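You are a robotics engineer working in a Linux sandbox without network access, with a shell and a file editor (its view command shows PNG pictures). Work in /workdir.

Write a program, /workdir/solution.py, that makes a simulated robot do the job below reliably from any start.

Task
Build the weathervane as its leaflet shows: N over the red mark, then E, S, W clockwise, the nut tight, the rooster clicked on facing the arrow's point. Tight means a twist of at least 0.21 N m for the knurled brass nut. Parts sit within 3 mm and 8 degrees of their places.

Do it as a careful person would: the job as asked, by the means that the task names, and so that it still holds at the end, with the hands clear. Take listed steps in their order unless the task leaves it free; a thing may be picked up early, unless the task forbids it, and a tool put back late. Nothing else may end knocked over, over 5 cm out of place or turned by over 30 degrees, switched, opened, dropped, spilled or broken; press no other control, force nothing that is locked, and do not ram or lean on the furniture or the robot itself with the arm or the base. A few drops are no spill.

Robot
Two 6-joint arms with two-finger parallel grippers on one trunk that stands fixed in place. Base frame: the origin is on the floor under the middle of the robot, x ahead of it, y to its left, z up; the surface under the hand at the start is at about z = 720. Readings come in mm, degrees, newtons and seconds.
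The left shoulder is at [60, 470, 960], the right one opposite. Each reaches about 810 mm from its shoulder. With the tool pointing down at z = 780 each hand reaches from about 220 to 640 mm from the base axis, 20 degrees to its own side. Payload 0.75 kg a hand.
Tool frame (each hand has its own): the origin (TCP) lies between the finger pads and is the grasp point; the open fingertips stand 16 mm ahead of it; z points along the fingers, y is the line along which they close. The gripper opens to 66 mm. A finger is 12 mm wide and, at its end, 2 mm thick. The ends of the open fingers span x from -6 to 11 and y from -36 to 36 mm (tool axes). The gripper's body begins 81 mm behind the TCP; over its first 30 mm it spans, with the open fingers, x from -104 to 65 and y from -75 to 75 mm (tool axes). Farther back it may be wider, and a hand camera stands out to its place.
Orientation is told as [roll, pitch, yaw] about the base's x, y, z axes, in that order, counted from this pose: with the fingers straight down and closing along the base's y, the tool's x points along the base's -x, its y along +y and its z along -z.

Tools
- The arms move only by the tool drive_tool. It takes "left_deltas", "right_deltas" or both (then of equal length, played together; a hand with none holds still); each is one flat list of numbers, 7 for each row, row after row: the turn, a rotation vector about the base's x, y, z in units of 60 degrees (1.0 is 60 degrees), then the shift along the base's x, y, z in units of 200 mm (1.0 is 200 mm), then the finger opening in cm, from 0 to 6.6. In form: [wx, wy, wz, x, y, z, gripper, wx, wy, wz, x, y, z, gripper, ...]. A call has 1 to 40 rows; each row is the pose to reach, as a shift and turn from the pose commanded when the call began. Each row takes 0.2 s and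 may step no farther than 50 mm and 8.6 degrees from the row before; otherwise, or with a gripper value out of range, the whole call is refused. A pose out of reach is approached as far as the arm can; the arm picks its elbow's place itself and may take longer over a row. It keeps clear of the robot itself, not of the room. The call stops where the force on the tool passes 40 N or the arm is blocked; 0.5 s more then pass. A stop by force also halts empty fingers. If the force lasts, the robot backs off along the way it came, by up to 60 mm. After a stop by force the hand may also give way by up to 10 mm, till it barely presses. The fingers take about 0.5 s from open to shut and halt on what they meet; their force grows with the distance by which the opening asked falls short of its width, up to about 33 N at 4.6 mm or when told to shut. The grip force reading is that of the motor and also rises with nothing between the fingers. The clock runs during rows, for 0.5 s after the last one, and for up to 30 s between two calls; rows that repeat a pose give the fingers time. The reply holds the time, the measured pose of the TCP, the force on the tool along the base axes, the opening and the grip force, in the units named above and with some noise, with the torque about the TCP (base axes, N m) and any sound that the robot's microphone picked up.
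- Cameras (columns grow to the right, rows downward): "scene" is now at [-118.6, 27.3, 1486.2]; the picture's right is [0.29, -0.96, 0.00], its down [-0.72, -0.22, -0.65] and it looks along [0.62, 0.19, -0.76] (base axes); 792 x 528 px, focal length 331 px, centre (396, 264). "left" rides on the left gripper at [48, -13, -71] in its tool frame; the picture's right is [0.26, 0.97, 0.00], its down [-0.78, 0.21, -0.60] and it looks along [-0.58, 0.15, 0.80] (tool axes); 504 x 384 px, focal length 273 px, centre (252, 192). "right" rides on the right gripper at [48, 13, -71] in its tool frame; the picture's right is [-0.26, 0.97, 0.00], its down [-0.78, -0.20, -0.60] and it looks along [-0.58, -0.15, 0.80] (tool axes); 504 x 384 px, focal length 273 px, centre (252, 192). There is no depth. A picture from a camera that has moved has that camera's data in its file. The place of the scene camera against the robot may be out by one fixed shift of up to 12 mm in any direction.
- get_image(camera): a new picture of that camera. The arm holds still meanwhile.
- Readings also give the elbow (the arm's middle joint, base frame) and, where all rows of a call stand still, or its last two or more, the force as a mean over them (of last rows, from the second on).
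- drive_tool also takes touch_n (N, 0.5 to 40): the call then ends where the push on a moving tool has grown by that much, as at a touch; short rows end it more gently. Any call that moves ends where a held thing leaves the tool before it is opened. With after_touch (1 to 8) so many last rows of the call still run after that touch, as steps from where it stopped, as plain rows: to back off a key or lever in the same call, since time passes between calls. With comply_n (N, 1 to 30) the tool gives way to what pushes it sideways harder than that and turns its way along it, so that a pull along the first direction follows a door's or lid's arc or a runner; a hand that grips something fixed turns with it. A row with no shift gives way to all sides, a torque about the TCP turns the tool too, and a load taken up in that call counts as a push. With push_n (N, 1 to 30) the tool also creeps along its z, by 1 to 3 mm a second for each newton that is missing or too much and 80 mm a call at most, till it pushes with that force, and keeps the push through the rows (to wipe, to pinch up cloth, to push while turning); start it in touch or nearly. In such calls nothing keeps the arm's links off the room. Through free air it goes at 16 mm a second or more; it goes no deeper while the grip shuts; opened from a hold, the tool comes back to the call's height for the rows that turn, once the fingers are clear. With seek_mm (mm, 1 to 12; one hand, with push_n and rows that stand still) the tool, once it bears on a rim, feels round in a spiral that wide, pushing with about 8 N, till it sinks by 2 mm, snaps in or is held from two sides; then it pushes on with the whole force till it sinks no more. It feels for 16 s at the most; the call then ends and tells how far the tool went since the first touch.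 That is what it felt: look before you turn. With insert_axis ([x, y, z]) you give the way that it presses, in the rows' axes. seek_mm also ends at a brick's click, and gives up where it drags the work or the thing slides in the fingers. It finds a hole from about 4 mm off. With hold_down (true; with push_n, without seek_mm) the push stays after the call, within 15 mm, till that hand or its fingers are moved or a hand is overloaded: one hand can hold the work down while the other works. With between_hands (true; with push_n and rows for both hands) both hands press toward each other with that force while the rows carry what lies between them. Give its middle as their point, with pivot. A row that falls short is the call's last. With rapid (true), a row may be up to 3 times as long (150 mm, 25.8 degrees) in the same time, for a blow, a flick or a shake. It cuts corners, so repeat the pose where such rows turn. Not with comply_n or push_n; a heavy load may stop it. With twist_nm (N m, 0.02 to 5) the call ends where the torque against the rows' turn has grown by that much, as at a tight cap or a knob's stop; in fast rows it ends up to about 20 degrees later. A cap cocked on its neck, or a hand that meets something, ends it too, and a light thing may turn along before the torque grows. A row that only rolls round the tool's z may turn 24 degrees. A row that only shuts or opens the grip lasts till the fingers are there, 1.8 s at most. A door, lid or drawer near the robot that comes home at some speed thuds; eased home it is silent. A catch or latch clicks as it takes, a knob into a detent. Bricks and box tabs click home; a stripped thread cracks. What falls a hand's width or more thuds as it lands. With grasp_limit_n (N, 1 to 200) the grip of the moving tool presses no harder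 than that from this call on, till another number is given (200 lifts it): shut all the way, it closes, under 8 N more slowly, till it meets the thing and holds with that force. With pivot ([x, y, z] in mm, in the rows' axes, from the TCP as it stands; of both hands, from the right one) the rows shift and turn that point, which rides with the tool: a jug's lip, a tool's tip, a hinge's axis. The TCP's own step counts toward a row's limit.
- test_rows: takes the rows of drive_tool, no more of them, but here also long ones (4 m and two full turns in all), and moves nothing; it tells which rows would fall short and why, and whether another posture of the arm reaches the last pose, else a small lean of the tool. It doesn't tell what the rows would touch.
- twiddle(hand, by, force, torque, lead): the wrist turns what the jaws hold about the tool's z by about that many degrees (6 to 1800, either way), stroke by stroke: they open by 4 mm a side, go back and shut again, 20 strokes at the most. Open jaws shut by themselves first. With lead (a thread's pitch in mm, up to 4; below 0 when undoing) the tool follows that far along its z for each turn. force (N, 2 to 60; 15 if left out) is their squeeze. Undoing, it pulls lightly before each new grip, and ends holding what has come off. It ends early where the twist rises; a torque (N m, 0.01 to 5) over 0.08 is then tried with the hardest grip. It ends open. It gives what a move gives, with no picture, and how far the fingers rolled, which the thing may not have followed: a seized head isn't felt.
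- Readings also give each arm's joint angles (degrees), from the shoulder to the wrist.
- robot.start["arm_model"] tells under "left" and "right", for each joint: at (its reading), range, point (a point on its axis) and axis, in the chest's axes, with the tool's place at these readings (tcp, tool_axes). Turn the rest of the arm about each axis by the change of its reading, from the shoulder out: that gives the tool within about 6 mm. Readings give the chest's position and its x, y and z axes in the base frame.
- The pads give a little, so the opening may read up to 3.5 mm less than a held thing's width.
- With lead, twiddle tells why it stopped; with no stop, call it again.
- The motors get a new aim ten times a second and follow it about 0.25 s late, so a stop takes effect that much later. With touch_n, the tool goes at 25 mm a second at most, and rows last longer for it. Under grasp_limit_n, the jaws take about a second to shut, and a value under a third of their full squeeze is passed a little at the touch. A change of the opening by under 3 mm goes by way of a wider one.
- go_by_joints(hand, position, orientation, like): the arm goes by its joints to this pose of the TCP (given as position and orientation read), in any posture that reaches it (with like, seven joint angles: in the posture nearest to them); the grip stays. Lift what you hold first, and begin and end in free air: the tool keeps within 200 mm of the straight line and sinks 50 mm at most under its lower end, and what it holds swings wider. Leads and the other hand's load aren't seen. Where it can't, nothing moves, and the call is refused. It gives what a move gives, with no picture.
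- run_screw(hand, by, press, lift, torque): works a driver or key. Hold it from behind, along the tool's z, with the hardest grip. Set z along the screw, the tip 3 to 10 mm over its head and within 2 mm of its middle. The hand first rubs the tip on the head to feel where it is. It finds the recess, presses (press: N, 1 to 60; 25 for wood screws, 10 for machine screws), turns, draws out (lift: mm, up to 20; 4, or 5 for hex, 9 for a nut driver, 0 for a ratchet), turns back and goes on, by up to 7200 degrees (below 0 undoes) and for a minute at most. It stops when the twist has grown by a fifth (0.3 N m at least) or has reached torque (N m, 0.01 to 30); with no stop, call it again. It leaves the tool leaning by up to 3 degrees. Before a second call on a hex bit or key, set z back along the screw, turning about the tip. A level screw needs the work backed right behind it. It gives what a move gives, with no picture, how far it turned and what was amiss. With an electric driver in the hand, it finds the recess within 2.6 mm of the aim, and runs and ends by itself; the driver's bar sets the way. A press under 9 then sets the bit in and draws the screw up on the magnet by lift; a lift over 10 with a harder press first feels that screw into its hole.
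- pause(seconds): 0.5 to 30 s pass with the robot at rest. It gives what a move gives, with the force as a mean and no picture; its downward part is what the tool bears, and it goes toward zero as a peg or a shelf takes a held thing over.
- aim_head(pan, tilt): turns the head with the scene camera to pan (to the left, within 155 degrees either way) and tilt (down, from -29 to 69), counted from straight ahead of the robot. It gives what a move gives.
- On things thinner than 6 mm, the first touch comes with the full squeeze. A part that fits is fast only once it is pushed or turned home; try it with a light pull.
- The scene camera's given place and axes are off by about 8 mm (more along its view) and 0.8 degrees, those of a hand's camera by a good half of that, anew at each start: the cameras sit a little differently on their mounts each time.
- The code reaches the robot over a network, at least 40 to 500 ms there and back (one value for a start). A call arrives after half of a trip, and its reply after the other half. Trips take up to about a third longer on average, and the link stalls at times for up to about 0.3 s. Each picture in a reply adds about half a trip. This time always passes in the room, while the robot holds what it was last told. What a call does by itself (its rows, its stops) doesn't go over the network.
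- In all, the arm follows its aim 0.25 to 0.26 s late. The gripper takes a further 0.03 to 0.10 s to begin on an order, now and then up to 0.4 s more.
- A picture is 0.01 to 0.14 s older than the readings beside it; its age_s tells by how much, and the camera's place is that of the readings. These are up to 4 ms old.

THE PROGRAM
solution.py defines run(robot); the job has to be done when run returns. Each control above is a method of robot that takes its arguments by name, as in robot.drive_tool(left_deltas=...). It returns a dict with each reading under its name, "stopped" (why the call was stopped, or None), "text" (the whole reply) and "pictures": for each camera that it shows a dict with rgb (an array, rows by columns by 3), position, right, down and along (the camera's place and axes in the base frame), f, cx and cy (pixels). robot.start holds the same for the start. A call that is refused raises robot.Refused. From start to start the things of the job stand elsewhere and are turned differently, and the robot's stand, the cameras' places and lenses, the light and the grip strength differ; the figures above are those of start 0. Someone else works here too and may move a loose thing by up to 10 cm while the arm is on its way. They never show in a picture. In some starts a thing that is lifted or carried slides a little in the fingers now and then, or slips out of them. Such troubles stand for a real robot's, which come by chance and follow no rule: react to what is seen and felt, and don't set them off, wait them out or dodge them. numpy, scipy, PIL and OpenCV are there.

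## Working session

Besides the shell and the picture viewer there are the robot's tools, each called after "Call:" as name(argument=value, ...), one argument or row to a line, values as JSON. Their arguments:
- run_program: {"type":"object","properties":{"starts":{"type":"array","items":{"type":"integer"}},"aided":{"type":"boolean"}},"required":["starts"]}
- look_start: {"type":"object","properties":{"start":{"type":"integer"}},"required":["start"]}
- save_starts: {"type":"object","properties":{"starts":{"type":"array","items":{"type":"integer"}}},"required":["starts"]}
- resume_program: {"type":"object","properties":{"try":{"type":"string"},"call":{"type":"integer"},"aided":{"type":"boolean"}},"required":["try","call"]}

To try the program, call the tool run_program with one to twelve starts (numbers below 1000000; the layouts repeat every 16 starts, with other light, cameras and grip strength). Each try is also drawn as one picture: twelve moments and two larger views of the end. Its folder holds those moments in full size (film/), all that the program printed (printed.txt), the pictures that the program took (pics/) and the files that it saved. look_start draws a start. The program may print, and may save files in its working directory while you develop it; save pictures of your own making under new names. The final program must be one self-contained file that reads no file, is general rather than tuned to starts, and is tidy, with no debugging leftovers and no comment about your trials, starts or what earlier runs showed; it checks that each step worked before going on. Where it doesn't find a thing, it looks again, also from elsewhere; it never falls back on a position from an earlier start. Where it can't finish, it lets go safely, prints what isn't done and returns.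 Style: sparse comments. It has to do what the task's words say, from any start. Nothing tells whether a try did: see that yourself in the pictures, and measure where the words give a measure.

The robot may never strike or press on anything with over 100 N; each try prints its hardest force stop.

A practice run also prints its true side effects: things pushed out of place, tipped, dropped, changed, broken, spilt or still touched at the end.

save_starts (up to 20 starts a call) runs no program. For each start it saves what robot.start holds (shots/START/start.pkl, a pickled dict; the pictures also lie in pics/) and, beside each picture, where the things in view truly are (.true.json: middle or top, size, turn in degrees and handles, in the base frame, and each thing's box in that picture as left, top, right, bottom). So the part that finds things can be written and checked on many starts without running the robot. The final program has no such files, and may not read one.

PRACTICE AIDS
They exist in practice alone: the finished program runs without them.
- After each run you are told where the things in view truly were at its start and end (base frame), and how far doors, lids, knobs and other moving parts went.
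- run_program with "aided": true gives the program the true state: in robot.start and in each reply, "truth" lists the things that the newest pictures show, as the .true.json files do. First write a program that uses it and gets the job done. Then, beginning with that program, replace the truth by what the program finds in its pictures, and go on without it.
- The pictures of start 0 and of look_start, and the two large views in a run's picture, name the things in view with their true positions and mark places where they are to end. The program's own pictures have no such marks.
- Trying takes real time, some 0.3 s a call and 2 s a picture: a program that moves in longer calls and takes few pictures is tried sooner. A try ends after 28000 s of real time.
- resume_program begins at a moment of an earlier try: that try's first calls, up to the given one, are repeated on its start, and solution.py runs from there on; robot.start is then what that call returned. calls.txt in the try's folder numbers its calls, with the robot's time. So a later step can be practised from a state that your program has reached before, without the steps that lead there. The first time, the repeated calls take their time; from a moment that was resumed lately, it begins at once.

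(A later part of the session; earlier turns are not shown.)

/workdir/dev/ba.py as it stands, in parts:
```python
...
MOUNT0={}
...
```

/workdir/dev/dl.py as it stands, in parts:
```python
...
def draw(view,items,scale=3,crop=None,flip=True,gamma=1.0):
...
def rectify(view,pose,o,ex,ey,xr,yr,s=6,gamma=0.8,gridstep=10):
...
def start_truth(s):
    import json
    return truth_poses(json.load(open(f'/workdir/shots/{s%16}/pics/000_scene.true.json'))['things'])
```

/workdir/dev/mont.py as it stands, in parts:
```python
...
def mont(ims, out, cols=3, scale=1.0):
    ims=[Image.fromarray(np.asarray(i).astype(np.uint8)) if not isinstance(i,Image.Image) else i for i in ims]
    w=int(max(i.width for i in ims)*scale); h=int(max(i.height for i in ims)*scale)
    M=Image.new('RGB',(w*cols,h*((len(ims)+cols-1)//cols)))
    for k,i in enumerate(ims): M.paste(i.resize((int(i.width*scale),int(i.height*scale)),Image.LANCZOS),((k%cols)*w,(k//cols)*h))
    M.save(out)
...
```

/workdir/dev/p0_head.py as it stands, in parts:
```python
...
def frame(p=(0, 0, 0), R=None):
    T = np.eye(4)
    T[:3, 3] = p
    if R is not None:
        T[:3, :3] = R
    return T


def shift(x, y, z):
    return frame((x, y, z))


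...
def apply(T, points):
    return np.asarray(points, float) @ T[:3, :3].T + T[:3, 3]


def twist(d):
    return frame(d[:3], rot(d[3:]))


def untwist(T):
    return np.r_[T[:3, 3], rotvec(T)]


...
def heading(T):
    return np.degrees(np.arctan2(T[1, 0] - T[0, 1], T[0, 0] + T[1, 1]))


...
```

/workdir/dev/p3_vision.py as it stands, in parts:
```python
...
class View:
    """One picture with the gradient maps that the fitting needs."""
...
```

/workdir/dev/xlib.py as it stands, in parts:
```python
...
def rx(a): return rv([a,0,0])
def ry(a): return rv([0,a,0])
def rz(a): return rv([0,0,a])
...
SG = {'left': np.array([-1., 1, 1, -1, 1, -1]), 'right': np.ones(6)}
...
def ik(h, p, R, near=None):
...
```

View /workdir/pics/a.png

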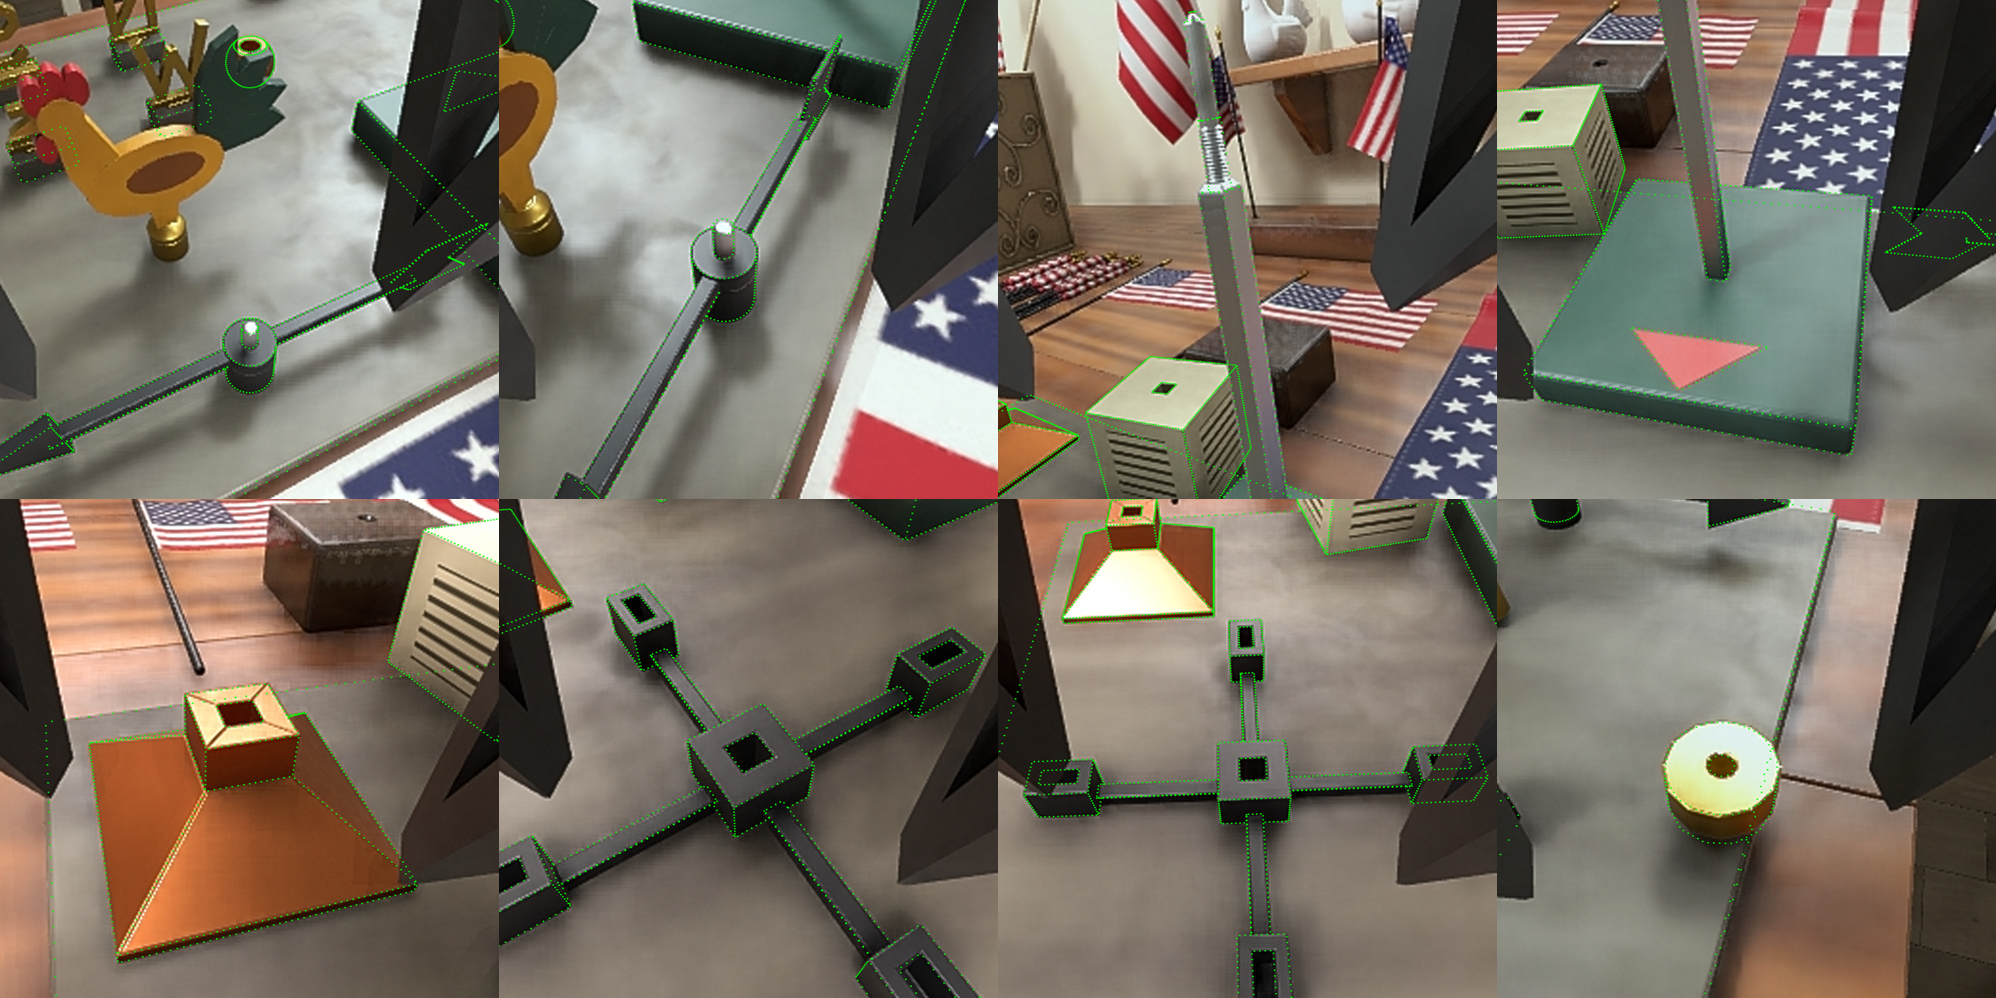

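View /workdir/start0/pics/000_scene.png

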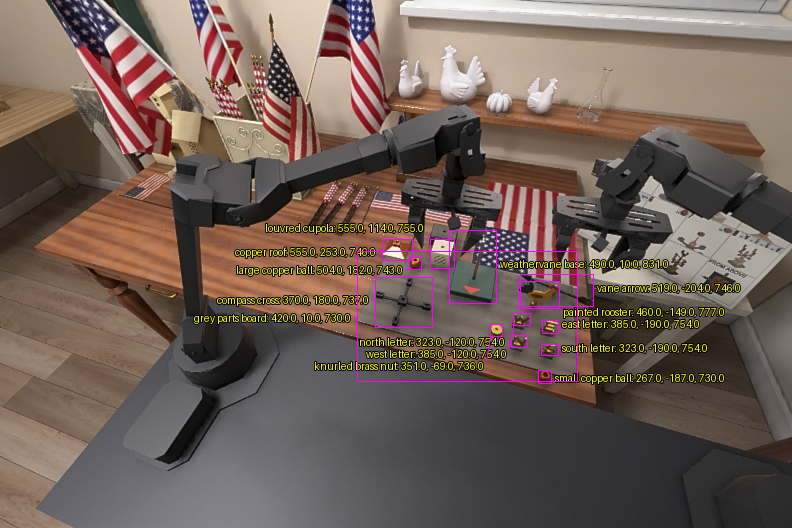

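```bash
cd /workdir/dev; cat > a5.py <<'EOF'
from dims import *
cams,bodies,D=pickle.load(open('ba1.pkl','rb'))
L=pickle.load(open('../runs/008_start1/log.pkl','rb')); T=start_truth(1)
ims=[]
for i,k in ((0,'N'),(1,'S'),(2,'W'),(3,'E')):
    v=View(L[i][2]['pictures'][L[i][1]])
    pose=inv(cams[1,i])@T[k]; print(k,T[k][:3,3],heading(T[k]),inv(pose)[:3,3])
    ims.append(rectify(v,pose,(0,-2.5,0),(1,0,0),(0,0,1),(-24,24),(-4,56),s=10,gridstep=5))
mont(ims,'../pics/a.png',4,1)
import json
for t in json.load(open('/workdir/shots/1/pics/000_scene.true.json'))['things']: print(t)
EOF
python3 a5.py
```

```text
N [ 321. -120.  729.] -90.0 [   8.08 -103.09  118.99]
S [ 321. -190.  729.] -90.0 [   9.79 -101.51  120.72]
W [ 383. -120.  729.] -90.0 [  5.26 -85.5  142.85]
E [ 383. -190.  729.] -90.0 [  7.63 -83.13 145.8 ]
{'name': 'weathervane base', 'centre': [488.0, 11.0, 831.0], 'size': [115.0, 115.0, 205.0], 'yaw': -90.0, 'tilt': 0, 'foot_top_z': [729.0, 934.0], 'box': [372, 230, 414, 299]}
{'name': 'louvred cupola', 'centre': [544.0, 114.0, 755.0], 'size': [56.0, 56.0, 52.0], 'yaw': 11.0, 'tilt': 0, 'foot_top_z': [729.0, 781.0], 'box': [347, 249, 369, 277]}
{'name': 'copper roof', 'centre': [502.0, 231.0, 746.0], 'size': [72.0, 72.0, 34.0], 'yaw': -90.0, 'tilt': 0, 'foot_top_z': [729.0, 763.0], 'box': [303, 269, 332, 289]}
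{'name': 'large copper ball', 'centre': [283.0, -11.0, 743.0], 'size': [36.0, 36.0, 28.0], 'yaw': -15.0, 'tilt': 0, 'foot_top_z': [729.0, 757.0], 'box': [394, 337, 409, 352]}
{'name': 'compass cross', 'centre': [367.0, 180.0, 737.0], 'size': [154.0, 154.0, 16.0], 'yaw': -90.0, 'tilt': 0, 'foot_top_z': [729.0, 745.0], 'box': [299, 292, 358, 345]}
{'name': 'small copper ball', 'centre': [369.0, -72.0, 739.0], 'size': [27.0, 27.0, 20.0], 'yaw': 105.0, 'tilt': 0, 'foot_top_z': [729.0, 749.0], 'box': [419, 310, 429, 320]}
{'name': 'north letter', 'centre': [321.0, -120.0, 754.0], 'size': [28.0, 5.0, 50.0], 'yaw': -90.0, 'tilt': 0, 'foot_top_z': [729.0, 779.0], 'box': [439, 322, 451, 332]}
{'name': 'east letter', 'centre': [383.0, -190.0, 754.0], 'size': [28.0, 5.0, 50.0], 'yaw': -90.0, 'tilt': 0, 'foot_top_z': [729.0, 779.0], 'box': [463, 301, 475, 311]}
{'name': 'south letter', 'centre': [321.0, -190.0, 754.0], 'size': [28.0, 5.0, 50.0], 'yaw': -90.0, 'tilt': 0, 'foot_top_z': [729.0, 779.0], 'box': [466, 322, 479, 332]}
{'name': 'west letter', 'centre': [383.0, -120.0, 754.0], 'size': [37.0, 5.0, 50.0], 'yaw': -90.0, 'tilt': 0, 'foot_top_z': [729.0, 779.0], 'box': [436, 301, 450, 311]}
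{'name': 'vane arrow', 'centre': [523.0, -149.0, 746.0], 'size': [188.0, 18.0, 34.0], 'yaw': -90.0, 'tilt': 0, 'foot_top_z': [729.0, 762.0], 'box': [416, 265, 479, 275]}
{'name': 'knurled brass nut', 'centre': [410.0, -249.0, 736.0], 'size': [28.0, 28.0, 14.0], 'yaw': -166.0, 'tilt': 0, 'foot_top_z': [729.0, 743.0], 'box': [483, 297, 494, 307]}
{'name': 'painted rooster', 'centre': [458.0, -149.0, 777.0], 'size': [91.0, 16.0, 96.0], 'yaw': -90.0, 'tilt': 0, 'foot_top_z': [729.0, 825.0], 'box': [434, 268, 469, 293]}
{'name': 'grey parts board', 'centre': [418.0, 11.0, 730.0], 'size': [540.0, 280.0, 21.0], 'yaw': -90.0, 'tilt': 0, 'foot_top_z': [720.0, 741.0], 'box': [285, 264, 501, 352]}
{'name': 'single flag base', 'centre': [640.0, 125.0, 741.0], 'size': [80.0, 64.0, 42.0], 'yaw': -90.0, 'tilt': 0, 'foot_top_z': [720.0, 762.0], 'box': [343, 232, 370, 255]}
```

View /workdir/pics/a.png

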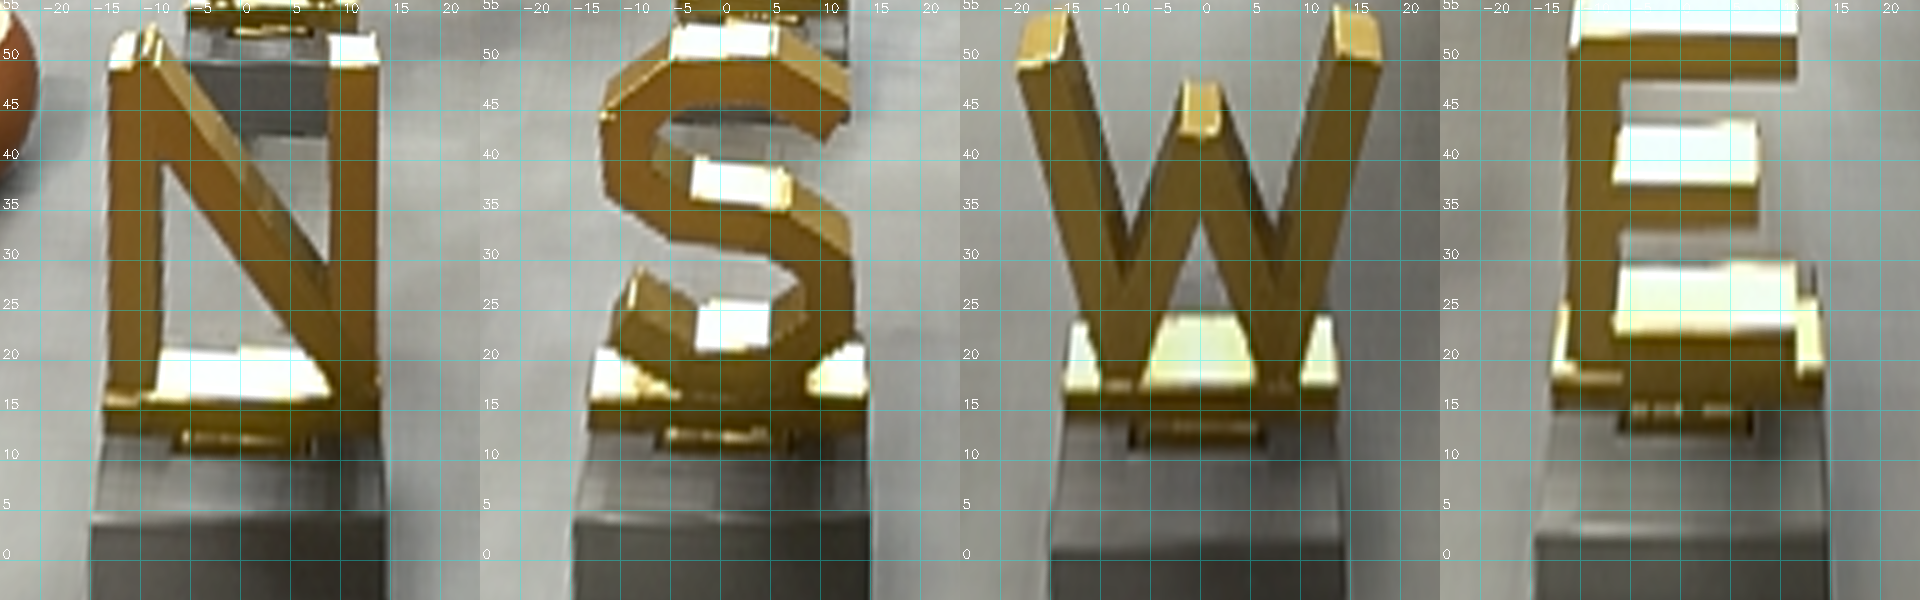

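```bash
cd /workdir/dev; cat > a5.py <<'EOF'
from dims import *
cams,bodies,D=pickle.load(open('ba1.pkl','rb'))
L=pickle.load(open('../runs/008_start1/log.pkl','rb')); T=start_truth(1)
ims=[]
for i,k in ((5,'rooster'),(7,'rooster')):
    v=View(L[i][2]['pictures'][L[i][1]])
    pose=inv(cams[1,i])@T[k]; e=inv(pose)[:3,3]; print(k,T[k][:3,3],heading(T[k]),e)
    ims.append(rectify(v,pose,(0,3*np.sign(e[1]),0),(1,0,0),(0,0,1),(-52,52),(-6,104),s=8,gridstep=10,gamma=.7))
mont(ims,'../pics/a.png',2,1)
EOF
python3 a5.py
```

```text
rooster [ 458. -149.  729.] -90.0 [  15.64 -133.88  136.34]
rooster [ 458. -149.  729.] -90.0 [ 36.89 134.8  178.6 ]
```

View /workdir/pics/a.png

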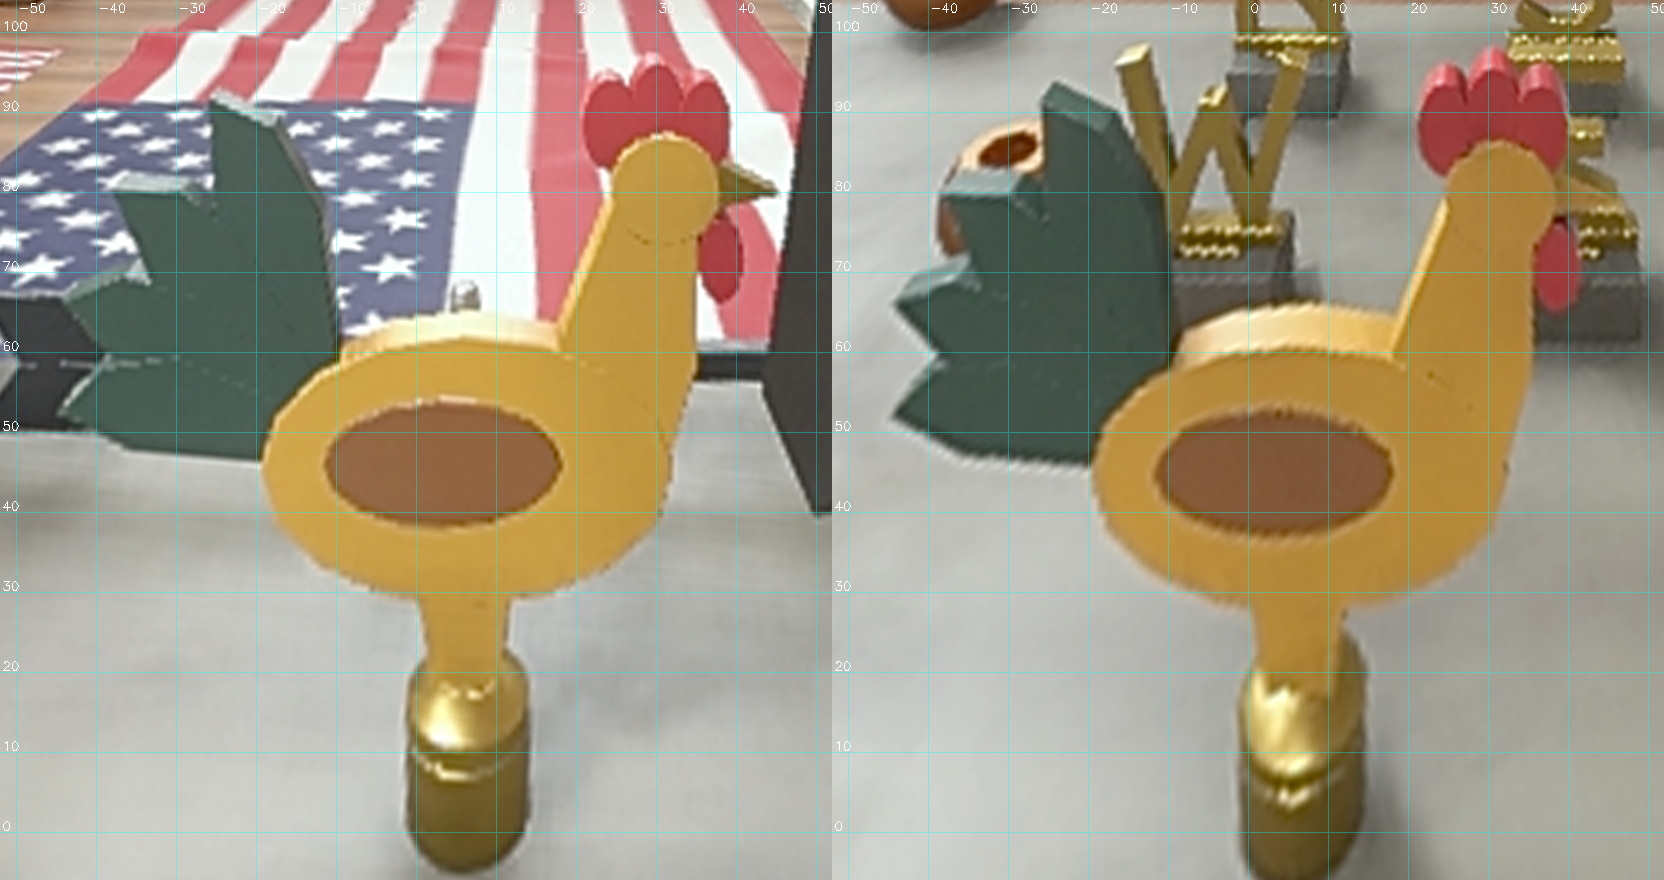

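```bash
cd /workdir/dev; cat > a6.py <<'EOF'
from dims import *
import xlib
from scipy.optimize import least_squares
cams,bodies,D=pickle.load(open('ba1.pkl','rb')); mounts=pickle.load(open('mounts.pkl','rb'))
SH=xlib.SH
def chain(h,q):
    T=shift(*SH[h]); F=[]
    T=T@rz(q[0]); F.append((T,2)); T=T@ry(q[1]); F.append((T,1)); T=T@shift(60,0,300)@ry(q[2]-90); F.append((T,1))
    T=T@shift(300,0,0)@rx(q[3]); F.append((T,0)); T=T@ry(q[4]); F.append((T,1)); T=T@rx(q[5]); F.append((T,0))
    return T@shift(199.8,0,0)@frame(R=xlib.TOOL),F
def grav(h,q):
    T,F=chain(h,q)
    M=[(0.79,apply(F[1][0],(20,0,207)),1),(0.32,apply(F[2][0],(105,0,0)),2),(0.41,apply(F[3][0],(-50,0,0)),3),(0.115,apply(F[4][0],(46,0,0)),4),(0.6,apply(T,(-10,0,-100)),5)]
    return np.array([sum(m*9.81*np.cross((p-F[j][0][:3,3])/1e3,(0,0,-1))@F[j][0][:3,F[j][1]] for m,p,k in M if k>=j) for j in range(6)])
data={}
for st,run in ((0,'005_start0'),(7,'005_start7'),(8,'005_start8'),(1,'008_start1')):
    L=pickle.load(open(f'../runs/{run}/log.pkl','rb'))
    for i,(tag,h,rep) in enumerate(L):
        if (st,i) not in cams: continue
        pic=rep['pictures'][h]; u,_,vt=np.linalg.svd(np.c_[pic['right'],pic['down'],pic['along']]); told=frame(pic['position'],u@vt)
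        j=i
        if h+'_joint angles' in rep: q=np.delete(rep[h+'_joint angles'],2)*xlib.SG[h]
        else:
            T=told@inv(MOUNT0[h]); q=xlib.ik(h,T[:3,3],T[:3,:3])
        data.setdefault((st,h),[]).append((q,told,cams[st,i],grav(h,q)))
pickle.dump(data,open('arm.pkl','wb'))
for k,v in data.items():
    h=k[1]
    print(k,len(v),'fk vs told',np.std([untwist(inv(chain(h,q)[0]@MOUNT0[h])@t)*[1,1,1,57,57,57] for q,t,c,g in v],0),np.mean([untwist(inv(chain(h,q)[0]@MOUNT0[h])@t)*[1,1,1,57,57,57] for q,t,c,g in v],0))
    def E(x,mode):
        out=[]
        for q,t,c,g in v:
            dq=x[:6]+(x[12:18]*g if mode&1 else 0)+(x[18:24]*np.tanh(g/.02) if mode&2 else 0)
            B=twist(x[24:30]*[1,1,1,DEG,DEG,DEG]) if mode&4 else np.eye(4)
            S=shift(*SH[h])
            P=S@B@inv(S)@chain(h,q+dq)[0]@inv(chain(h,q)[0])@t@inv(MOUNT0[h])@twist(x[6:12]*[1,1,1,DEG,DEG,DEG])@mounts[k]
            d=inv(P@shift(0,0,200))@c@shift(0,0,200)
            out.append(untwist(d)*[1,1,1,57.3,57.3,57.3])
        return np.array(out)
    for mode in (0,1,3,7):
        sig=np.r_[[3]*6,[.5]*3,[.3]*3,[1]*6,[1]*6,[3]*3,[1]*3]
        r=least_squares(lambda x:np.r_[(E(x,mode)/[.5,.5,.5,.15,.15,.15]).ravel(),x/sig],np.zeros(30),loss='soft_l1')
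        e=E(r.x,mode); print(' mode',mode,'res',1.48*np.median(np.abs(e),0),'off',r.x[:6],'mt',r.x[6:12],*([] if not mode&1 else ['k',r.x[12:18]]),*([] if not mode&2 else ['b',r.x[18:24]]),*([] if not mode&4 else ['B',r.x[24:30]]))
EOF
python3 a6.py
```

```text
(0, 'left') 30 fk vs told [0. 0. 0. 0. 0. 0.] [-0. -0.  0. -0. -0.  0.]
 mode 0 res [1.13 1.43 0.69 0.31 0.12 0.26] off [ 1.92  0.75 -1.23 -3.74  3.5  -0.93] mt [ 1.85  3.55 -1.36  0.4   0.28 -0.  ]
 mode 1 res [1.18 0.93 0.66 0.28 0.12 0.22] off [ 1.89  1.68 -1.5  -3.58  3.19 -0.9 ] mt [ 2.33  3.18 -3.31  0.52  0.41 -0.01] k [ 0.   -0.11  0.12 -3.11 -0.93 -0.06]
 mode 3 res [1.17 1.03 0.53 0.32 0.16 0.23] off [ 1.88  1.52 -1.2  -3.56  3.1  -0.93] mt [ 2.54  3.22 -3.33  0.55  0.43 -0.01] k [ 0.   -0.11  0.06 -2.18 -1.33 -0.  ] b [-0.    0.15 -0.12 -0.15  0.13  0.02]
 mode 7 res [0.35 0.45 0.53 0.15 0.08 0.09] off [ 1.01 -0.26 -0.7  -3.61  3.29 -1.66] mt [ 2.27  0.18 -1.54  0.14  0.37 -0.02] k [-0.   -0.04  0.16 -1.64 -0.61  0.  ] b [-0.   -0.03 -0.08 -0.06  0.   -0.02] B [10.08  3.3  -1.13  0.18  0.67  0.11]
(0, 'right') 30 fk vs told [0. 0. 0. 0. 0. 0.] [ 0. -0.  0. -0. -0.  0.]
 mode 0 res [0.28 0.47 0.49 0.12 0.07 0.09] off [ 0.17  0.1  -0.1   0.06 -0.5   0.81] mt [ 2.04  1.16 -0.65  0.26  0.15  0.01]
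 mode 1 res [0.28 0.36 0.43 0.13 0.07 0.06] off [ 0.17 -0.14 -0.2   0.04 -0.51  0.82] mt [ 1.92  1.18 -0.31  0.25  0.15  0.01] k [-0.    0.03  0.04  0.38  0.19  0.03]
 mode 3 res [0.3  0.37 0.43 0.13 0.07 0.05] off [ 0.17 -0.11 -0.2   0.04 -0.47  0.82] mt [ 1.89  1.18 -0.38  0.25  0.14  0.01] k [-0.    0.03  0.05  0.18  0.26 -0.03] b [ 0.   -0.01 -0.02  0.03 -0.07  0.02]
 mode 7 res [0.27 0.31 0.32 0.1  0.07 0.06] off [-0.12  0.43 -0.07  0.15 -0.59  0.52] mt [ 1.98  0.35 -0.06  0.09  0.23  0.  ] k [-0.    0.01 -0.03  0.27  0.07 -0.02] b [ 0.    0.05 -0.01  0.03  0.02  0.06] B [-3.03  1.41  0.52  0.17 -0.41 -0.01]
(7, 'left') 30 fk vs told [0. 0. 0. 0. 0. 0.] [-0. -0.  0. -0. -0.  0.]
 mode 0 res [0.3  0.4  0.26 0.11 0.04 0.06] off [-0.41  0.06 -0.09  1.15 -0.05  2.16] mt [ 1.42 -0.18 -0.05 -0.08  0.48  0.02]
 mode 1 res [0.3  0.28 0.26 0.12 0.04 0.06] off [-0.41  0.12  0.17  1.15 -0.05  2.17] mt [ 1.47 -0.19  0.03 -0.09  0.49  0.02] k [ 0.   -0.01 -0.09 -0.15  0.2  -0.04]
 mode 3 res [0.27 0.28 0.24 0.11 0.04 0.06] off [-0.41  0.11  0.18  1.15 -0.06  2.17] mt [ 1.46 -0.18  0.03 -0.09  0.48  0.02] k [ 0.   -0.01 -0.1  -0.28  0.14  0.01] b [-0.    0.01  0.02  0.02  0.02 -0.01]
 mode 7 res [0.25 0.3  0.32 0.05 0.04 0.07] off [-0.33 -0.38  0.28  1.1  -0.05  2.2 ] mt [ 1.8  -0.12  0.32 -0.04  0.34  0.02] k [ 0.    0.   -0.07 -0.38  0.07  0.01] b [-0.   -0.04  0.03  0.02  0.02 -0.01] B [ 0.39 -1.1   0.66  0.39  0.18 -0.04]
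(7, 'right') 30 fk vs told [0. 0. 0. 0. 0. 0.] [ 0. -0.  0. -0. -0.  0.]
 mode 0 res [0.46 0.65 0.56 0.17 0.07 0.08] off [ 0.19 -0.08  0.4   0.16 -1.4  -0.07] mt [ 2.31  1.45 -2.07  0.15  0.32 -0.  ]
 mode 1 res [0.28 0.62 0.41 0.15 0.07 0.06] off [ 0.2  -0.46  0.34  0.14 -1.42 -0.05] mt [ 2.16  1.46 -1.58  0.14  0.32 -0.  ] k [ 0.    0.04  0.04  0.46  0.14 -0.05]
 mode 3 res [0.33 0.64 0.44 0.15 0.08 0.07] off [ 0.2  -0.38  0.27  0.14 -1.35 -0.05] mt [ 2.1   1.45 -1.67  0.14  0.3  -0.  ] k [ 0.    0.04  0.05  0.31  0.26 -0.05] b [-0.   -0.04  0.03  0.03 -0.1  -0.  ]
 mode 7 res [0.24 0.53 0.41 0.18 0.07 0.07] off [-0.03  0.2   0.33  0.23 -1.54 -0.27] mt [ 2.08  0.7  -0.24  0.01  0.32 -0.01] k [-0.    0.01 -0.02  0.42  0.22 -0.04] b [ 0.    0.02  0.04  0.03 -0.02  0.03] B [-2.94  0.5   2.58  0.03 -0.25 -0.  ]
(8, 'left') 30 fk vs told [0. 0. 0. 0. 0. 0.] [-0. -0.  0. -0. -0. -0.]
 mode 0 res [0.45 0.6  0.45 0.11 0.07 0.07] off [ 0.33  0.41 -0.28  0.01  0.83 -0.8 ] mt [  4.79  -0.5  -12.57   0.32   0.2    0.  ]
 mode 1 res [0.34 0.3  0.38 0.14 0.1  0.07] off [ 0.35  0.66  0.05 -0.    0.81 -0.78] mt [  5.    -0.61 -12.64   0.31   0.23   0.  ] k [ 0.   -0.03 -0.12 -0.64  0.25  0.08]
 mode 3 res [0.31 0.32 0.32 0.15 0.09 0.07] off [ 0.35  0.59  0.09 -0.    0.78 -0.78] mt [  5.04  -0.62 -12.63   0.31   0.24   0.  ] k [ 0.   -0.03 -0.14 -0.55  0.14 -0.  ] b [ 0.    0.06  0.01 -0.02  0.04  0.03]
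 mode 7 res [0.24 0.28 0.39 0.09 0.08 0.05] off [-0.08  0.1   0.67 -0.03  0.48 -1.22] mt [ 5.5  -2.08 -9.34  0.29  0.11 -0.  ] k [ 0.   -0.01 -0.08  0.11  0.23 -0.  ] b [-0.    0.01  0.07  0.02  0.    0.06] B [ 5.45  0.97  4.27  0.07 -0.06 -0.01]
(8, 'right') 30 fk vs told [0. 0. 0. 0. 0. 0.] [-0. -0.  0. -0. -0. -0.]
 mode 0 res [0.6  0.83 0.46 0.12 0.09 0.08] off [ 0.7  -0.38  0.62 -0.76 -1.26  1.58] mt [ 2.43  1.6  -0.42  0.24  0.31  0.01]
 mode 1 res [0.59 0.6  0.61 0.15 0.12 0.08] off [ 0.7  -0.87  0.6  -0.79 -1.22  1.59] mt [ 2.36  1.78 -0.13  0.22  0.3   0.01] k [ 0.    0.07  0.01  0.41 -0.25 -0.01]
 mode 3 res [0.56 0.63 0.62 0.15 0.11 0.07] off [ 0.7  -0.78  0.48 -0.8  -1.17  1.59] mt [ 2.34  1.79 -0.11  0.21  0.3   0.01] k [-0.    0.07  0.04  0.72 -0.11  0.  ] b [ 0.   -0.08  0.05 -0.03 -0.07 -0.03]
 mode 7 res [0.21 0.42 0.4  0.14 0.09 0.08] off [ 0.11  0.36 -0.1  -0.82 -1.15  1.03] mt [1.61 0.19 0.03 0.16 0.44 0.01] k [ 0.    0.   -0.1   0.19  0.01  0.  ] b [ 0.    0.04 -0.01 -0.04  0.03 -0.03] B [-8.09 -0.03  1.19  0.04  0.06  0.01]
(1, 'right') 15 fk vs told [0. 0. 0. 0. 0. 0.] [-0. -0.  0.  0. -0. -0.]
 mode 0 res [0.32 0.58 0.77 0.07 0.1  0.09] off [ 0.34 -0.14  0.53 -0.99 -0.75  1.42] mt [1.32 0.73 0.33 0.11 0.27 0.01]
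 mode 1 res [0.25 0.26 0.73 0.07 0.09 0.11] off [ 0.36 -0.59  1.06 -0.98 -0.67  1.43] mt [1.55 0.77 0.37 0.12 0.28 0.01] k [-0.    0.07 -0.21 -0.11 -0.08 -0.01]
 mode 3 res [0.28 0.2  0.7  0.08 0.11 0.1 ] off [ 0.35 -0.55  1.   -0.98 -0.67  1.43] mt [1.61 0.79 0.41 0.11 0.3  0.01] k [ 0.    0.07 -0.22  0.15  0.03 -0.  ] b [-0.   -0.06  0.11 -0.04 -0.02 -0.2 ]
 mode 7 res [0.26 0.34 0.61 0.12 0.1  0.12] off [ 0.3  -0.39  0.65 -0.94 -0.6   1.39] mt [1.38 0.51 0.26 0.08 0.27 0.01] k [ 0.    0.05 -0.26  0.04  0.08 -0.01] b [-0.   -0.04  0.07 -0.06  0.01 -0.36] B [-1.57 -1.09  0.82 -0.28  0.2   0.03]
(1, 'left') 8 fk vs told [0. 0. 0. 0. 0. 0.] [-0.  0.  0. -0.  0.  0.]
 mode 0 res [0.91 0.88 1.19 0.1  0.18 0.04] off [-0.22  0.59 -1.09  1.95  2.29 -0.85] mt [ 0.05  0.29  0.16 -0.26  0.43 -0.01]
 mode 1 res [0.86 0.6  0.89 0.11 0.13 0.06] off [-0.23  0.82 -0.92  1.95  2.44 -0.86] mt [ 0.26  0.35 -0.09 -0.27  0.36 -0.01] k [ 0.   -0.01 -0.13  0.27  0.04  0.  ]
 mode 3 res [1.08 0.67 0.65 0.1  0.11 0.07] off [-0.24  0.73 -0.84  1.92  2.64 -0.88] mt [ 0.1   0.4  -0.14 -0.26  0.19 -0.01] k [-0.   -0.   -0.17  0.01  0.2   0.  ] b [-0.    0.08 -0.09  0.19 -0.02  0.1 ]
 mode 7 res [0.17 0.19 0.21 0.06 0.11 0.1 ] off [-0.39  0.35 -0.02  1.65  2.16 -0.96] mt [ 0.44  0.09 -0.13 -0.18  0.05 -0.01] k [ 0.    0.01 -0.17  0.01  0.32 -0.  ] b [ 0.    0.04 -0.    0.3  -0.08 -0.01] B [ 4.29 -0.9   1.84  0.29 -0.1  -0.04]
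```

```bash
cd /workdir/dev
cat > a5.py <<'EOF'
from dims import *
cams,bodies,D=pickle.load(open('ba1.pkl','rb'))
L=pickle.load(open('../runs/008_start1/log.pkl','rb')); T=start_truth(1)
ims=[]
for i,k,xr,zr in ((7,'arrow',(-100,100),(-12,42)),(9,'arrow',(-100,100),(-12,42)),(5,'arrow',(-100,100),(-12,42))):
    v=View(L[i][2]['pictures'][L[i][1]])
    pose=inv(cams[1,i])@bodies[1,k][1]; e=inv(pose)[:3,3]; print(k,e)
    ims.append(rectify(v,pose,(0,0,0),(1,0,0),(0,0,1),xr,zr,s=7,gridstep=10,gamma=.5))
v=View(L[20][2]['pictures']['left']); ims.append(draw(v,[],5,crop=(130,130,410,210),gamma=.5))
mont(ims,'../pics/a.png',1,1)
EOF
python3 a5.py
```

```text
arrow [ 35.56  69.26 178.76]
arrow [ 60.52 -51.11 167.76]
arrow [  13.62 -199.35  136.38]
```

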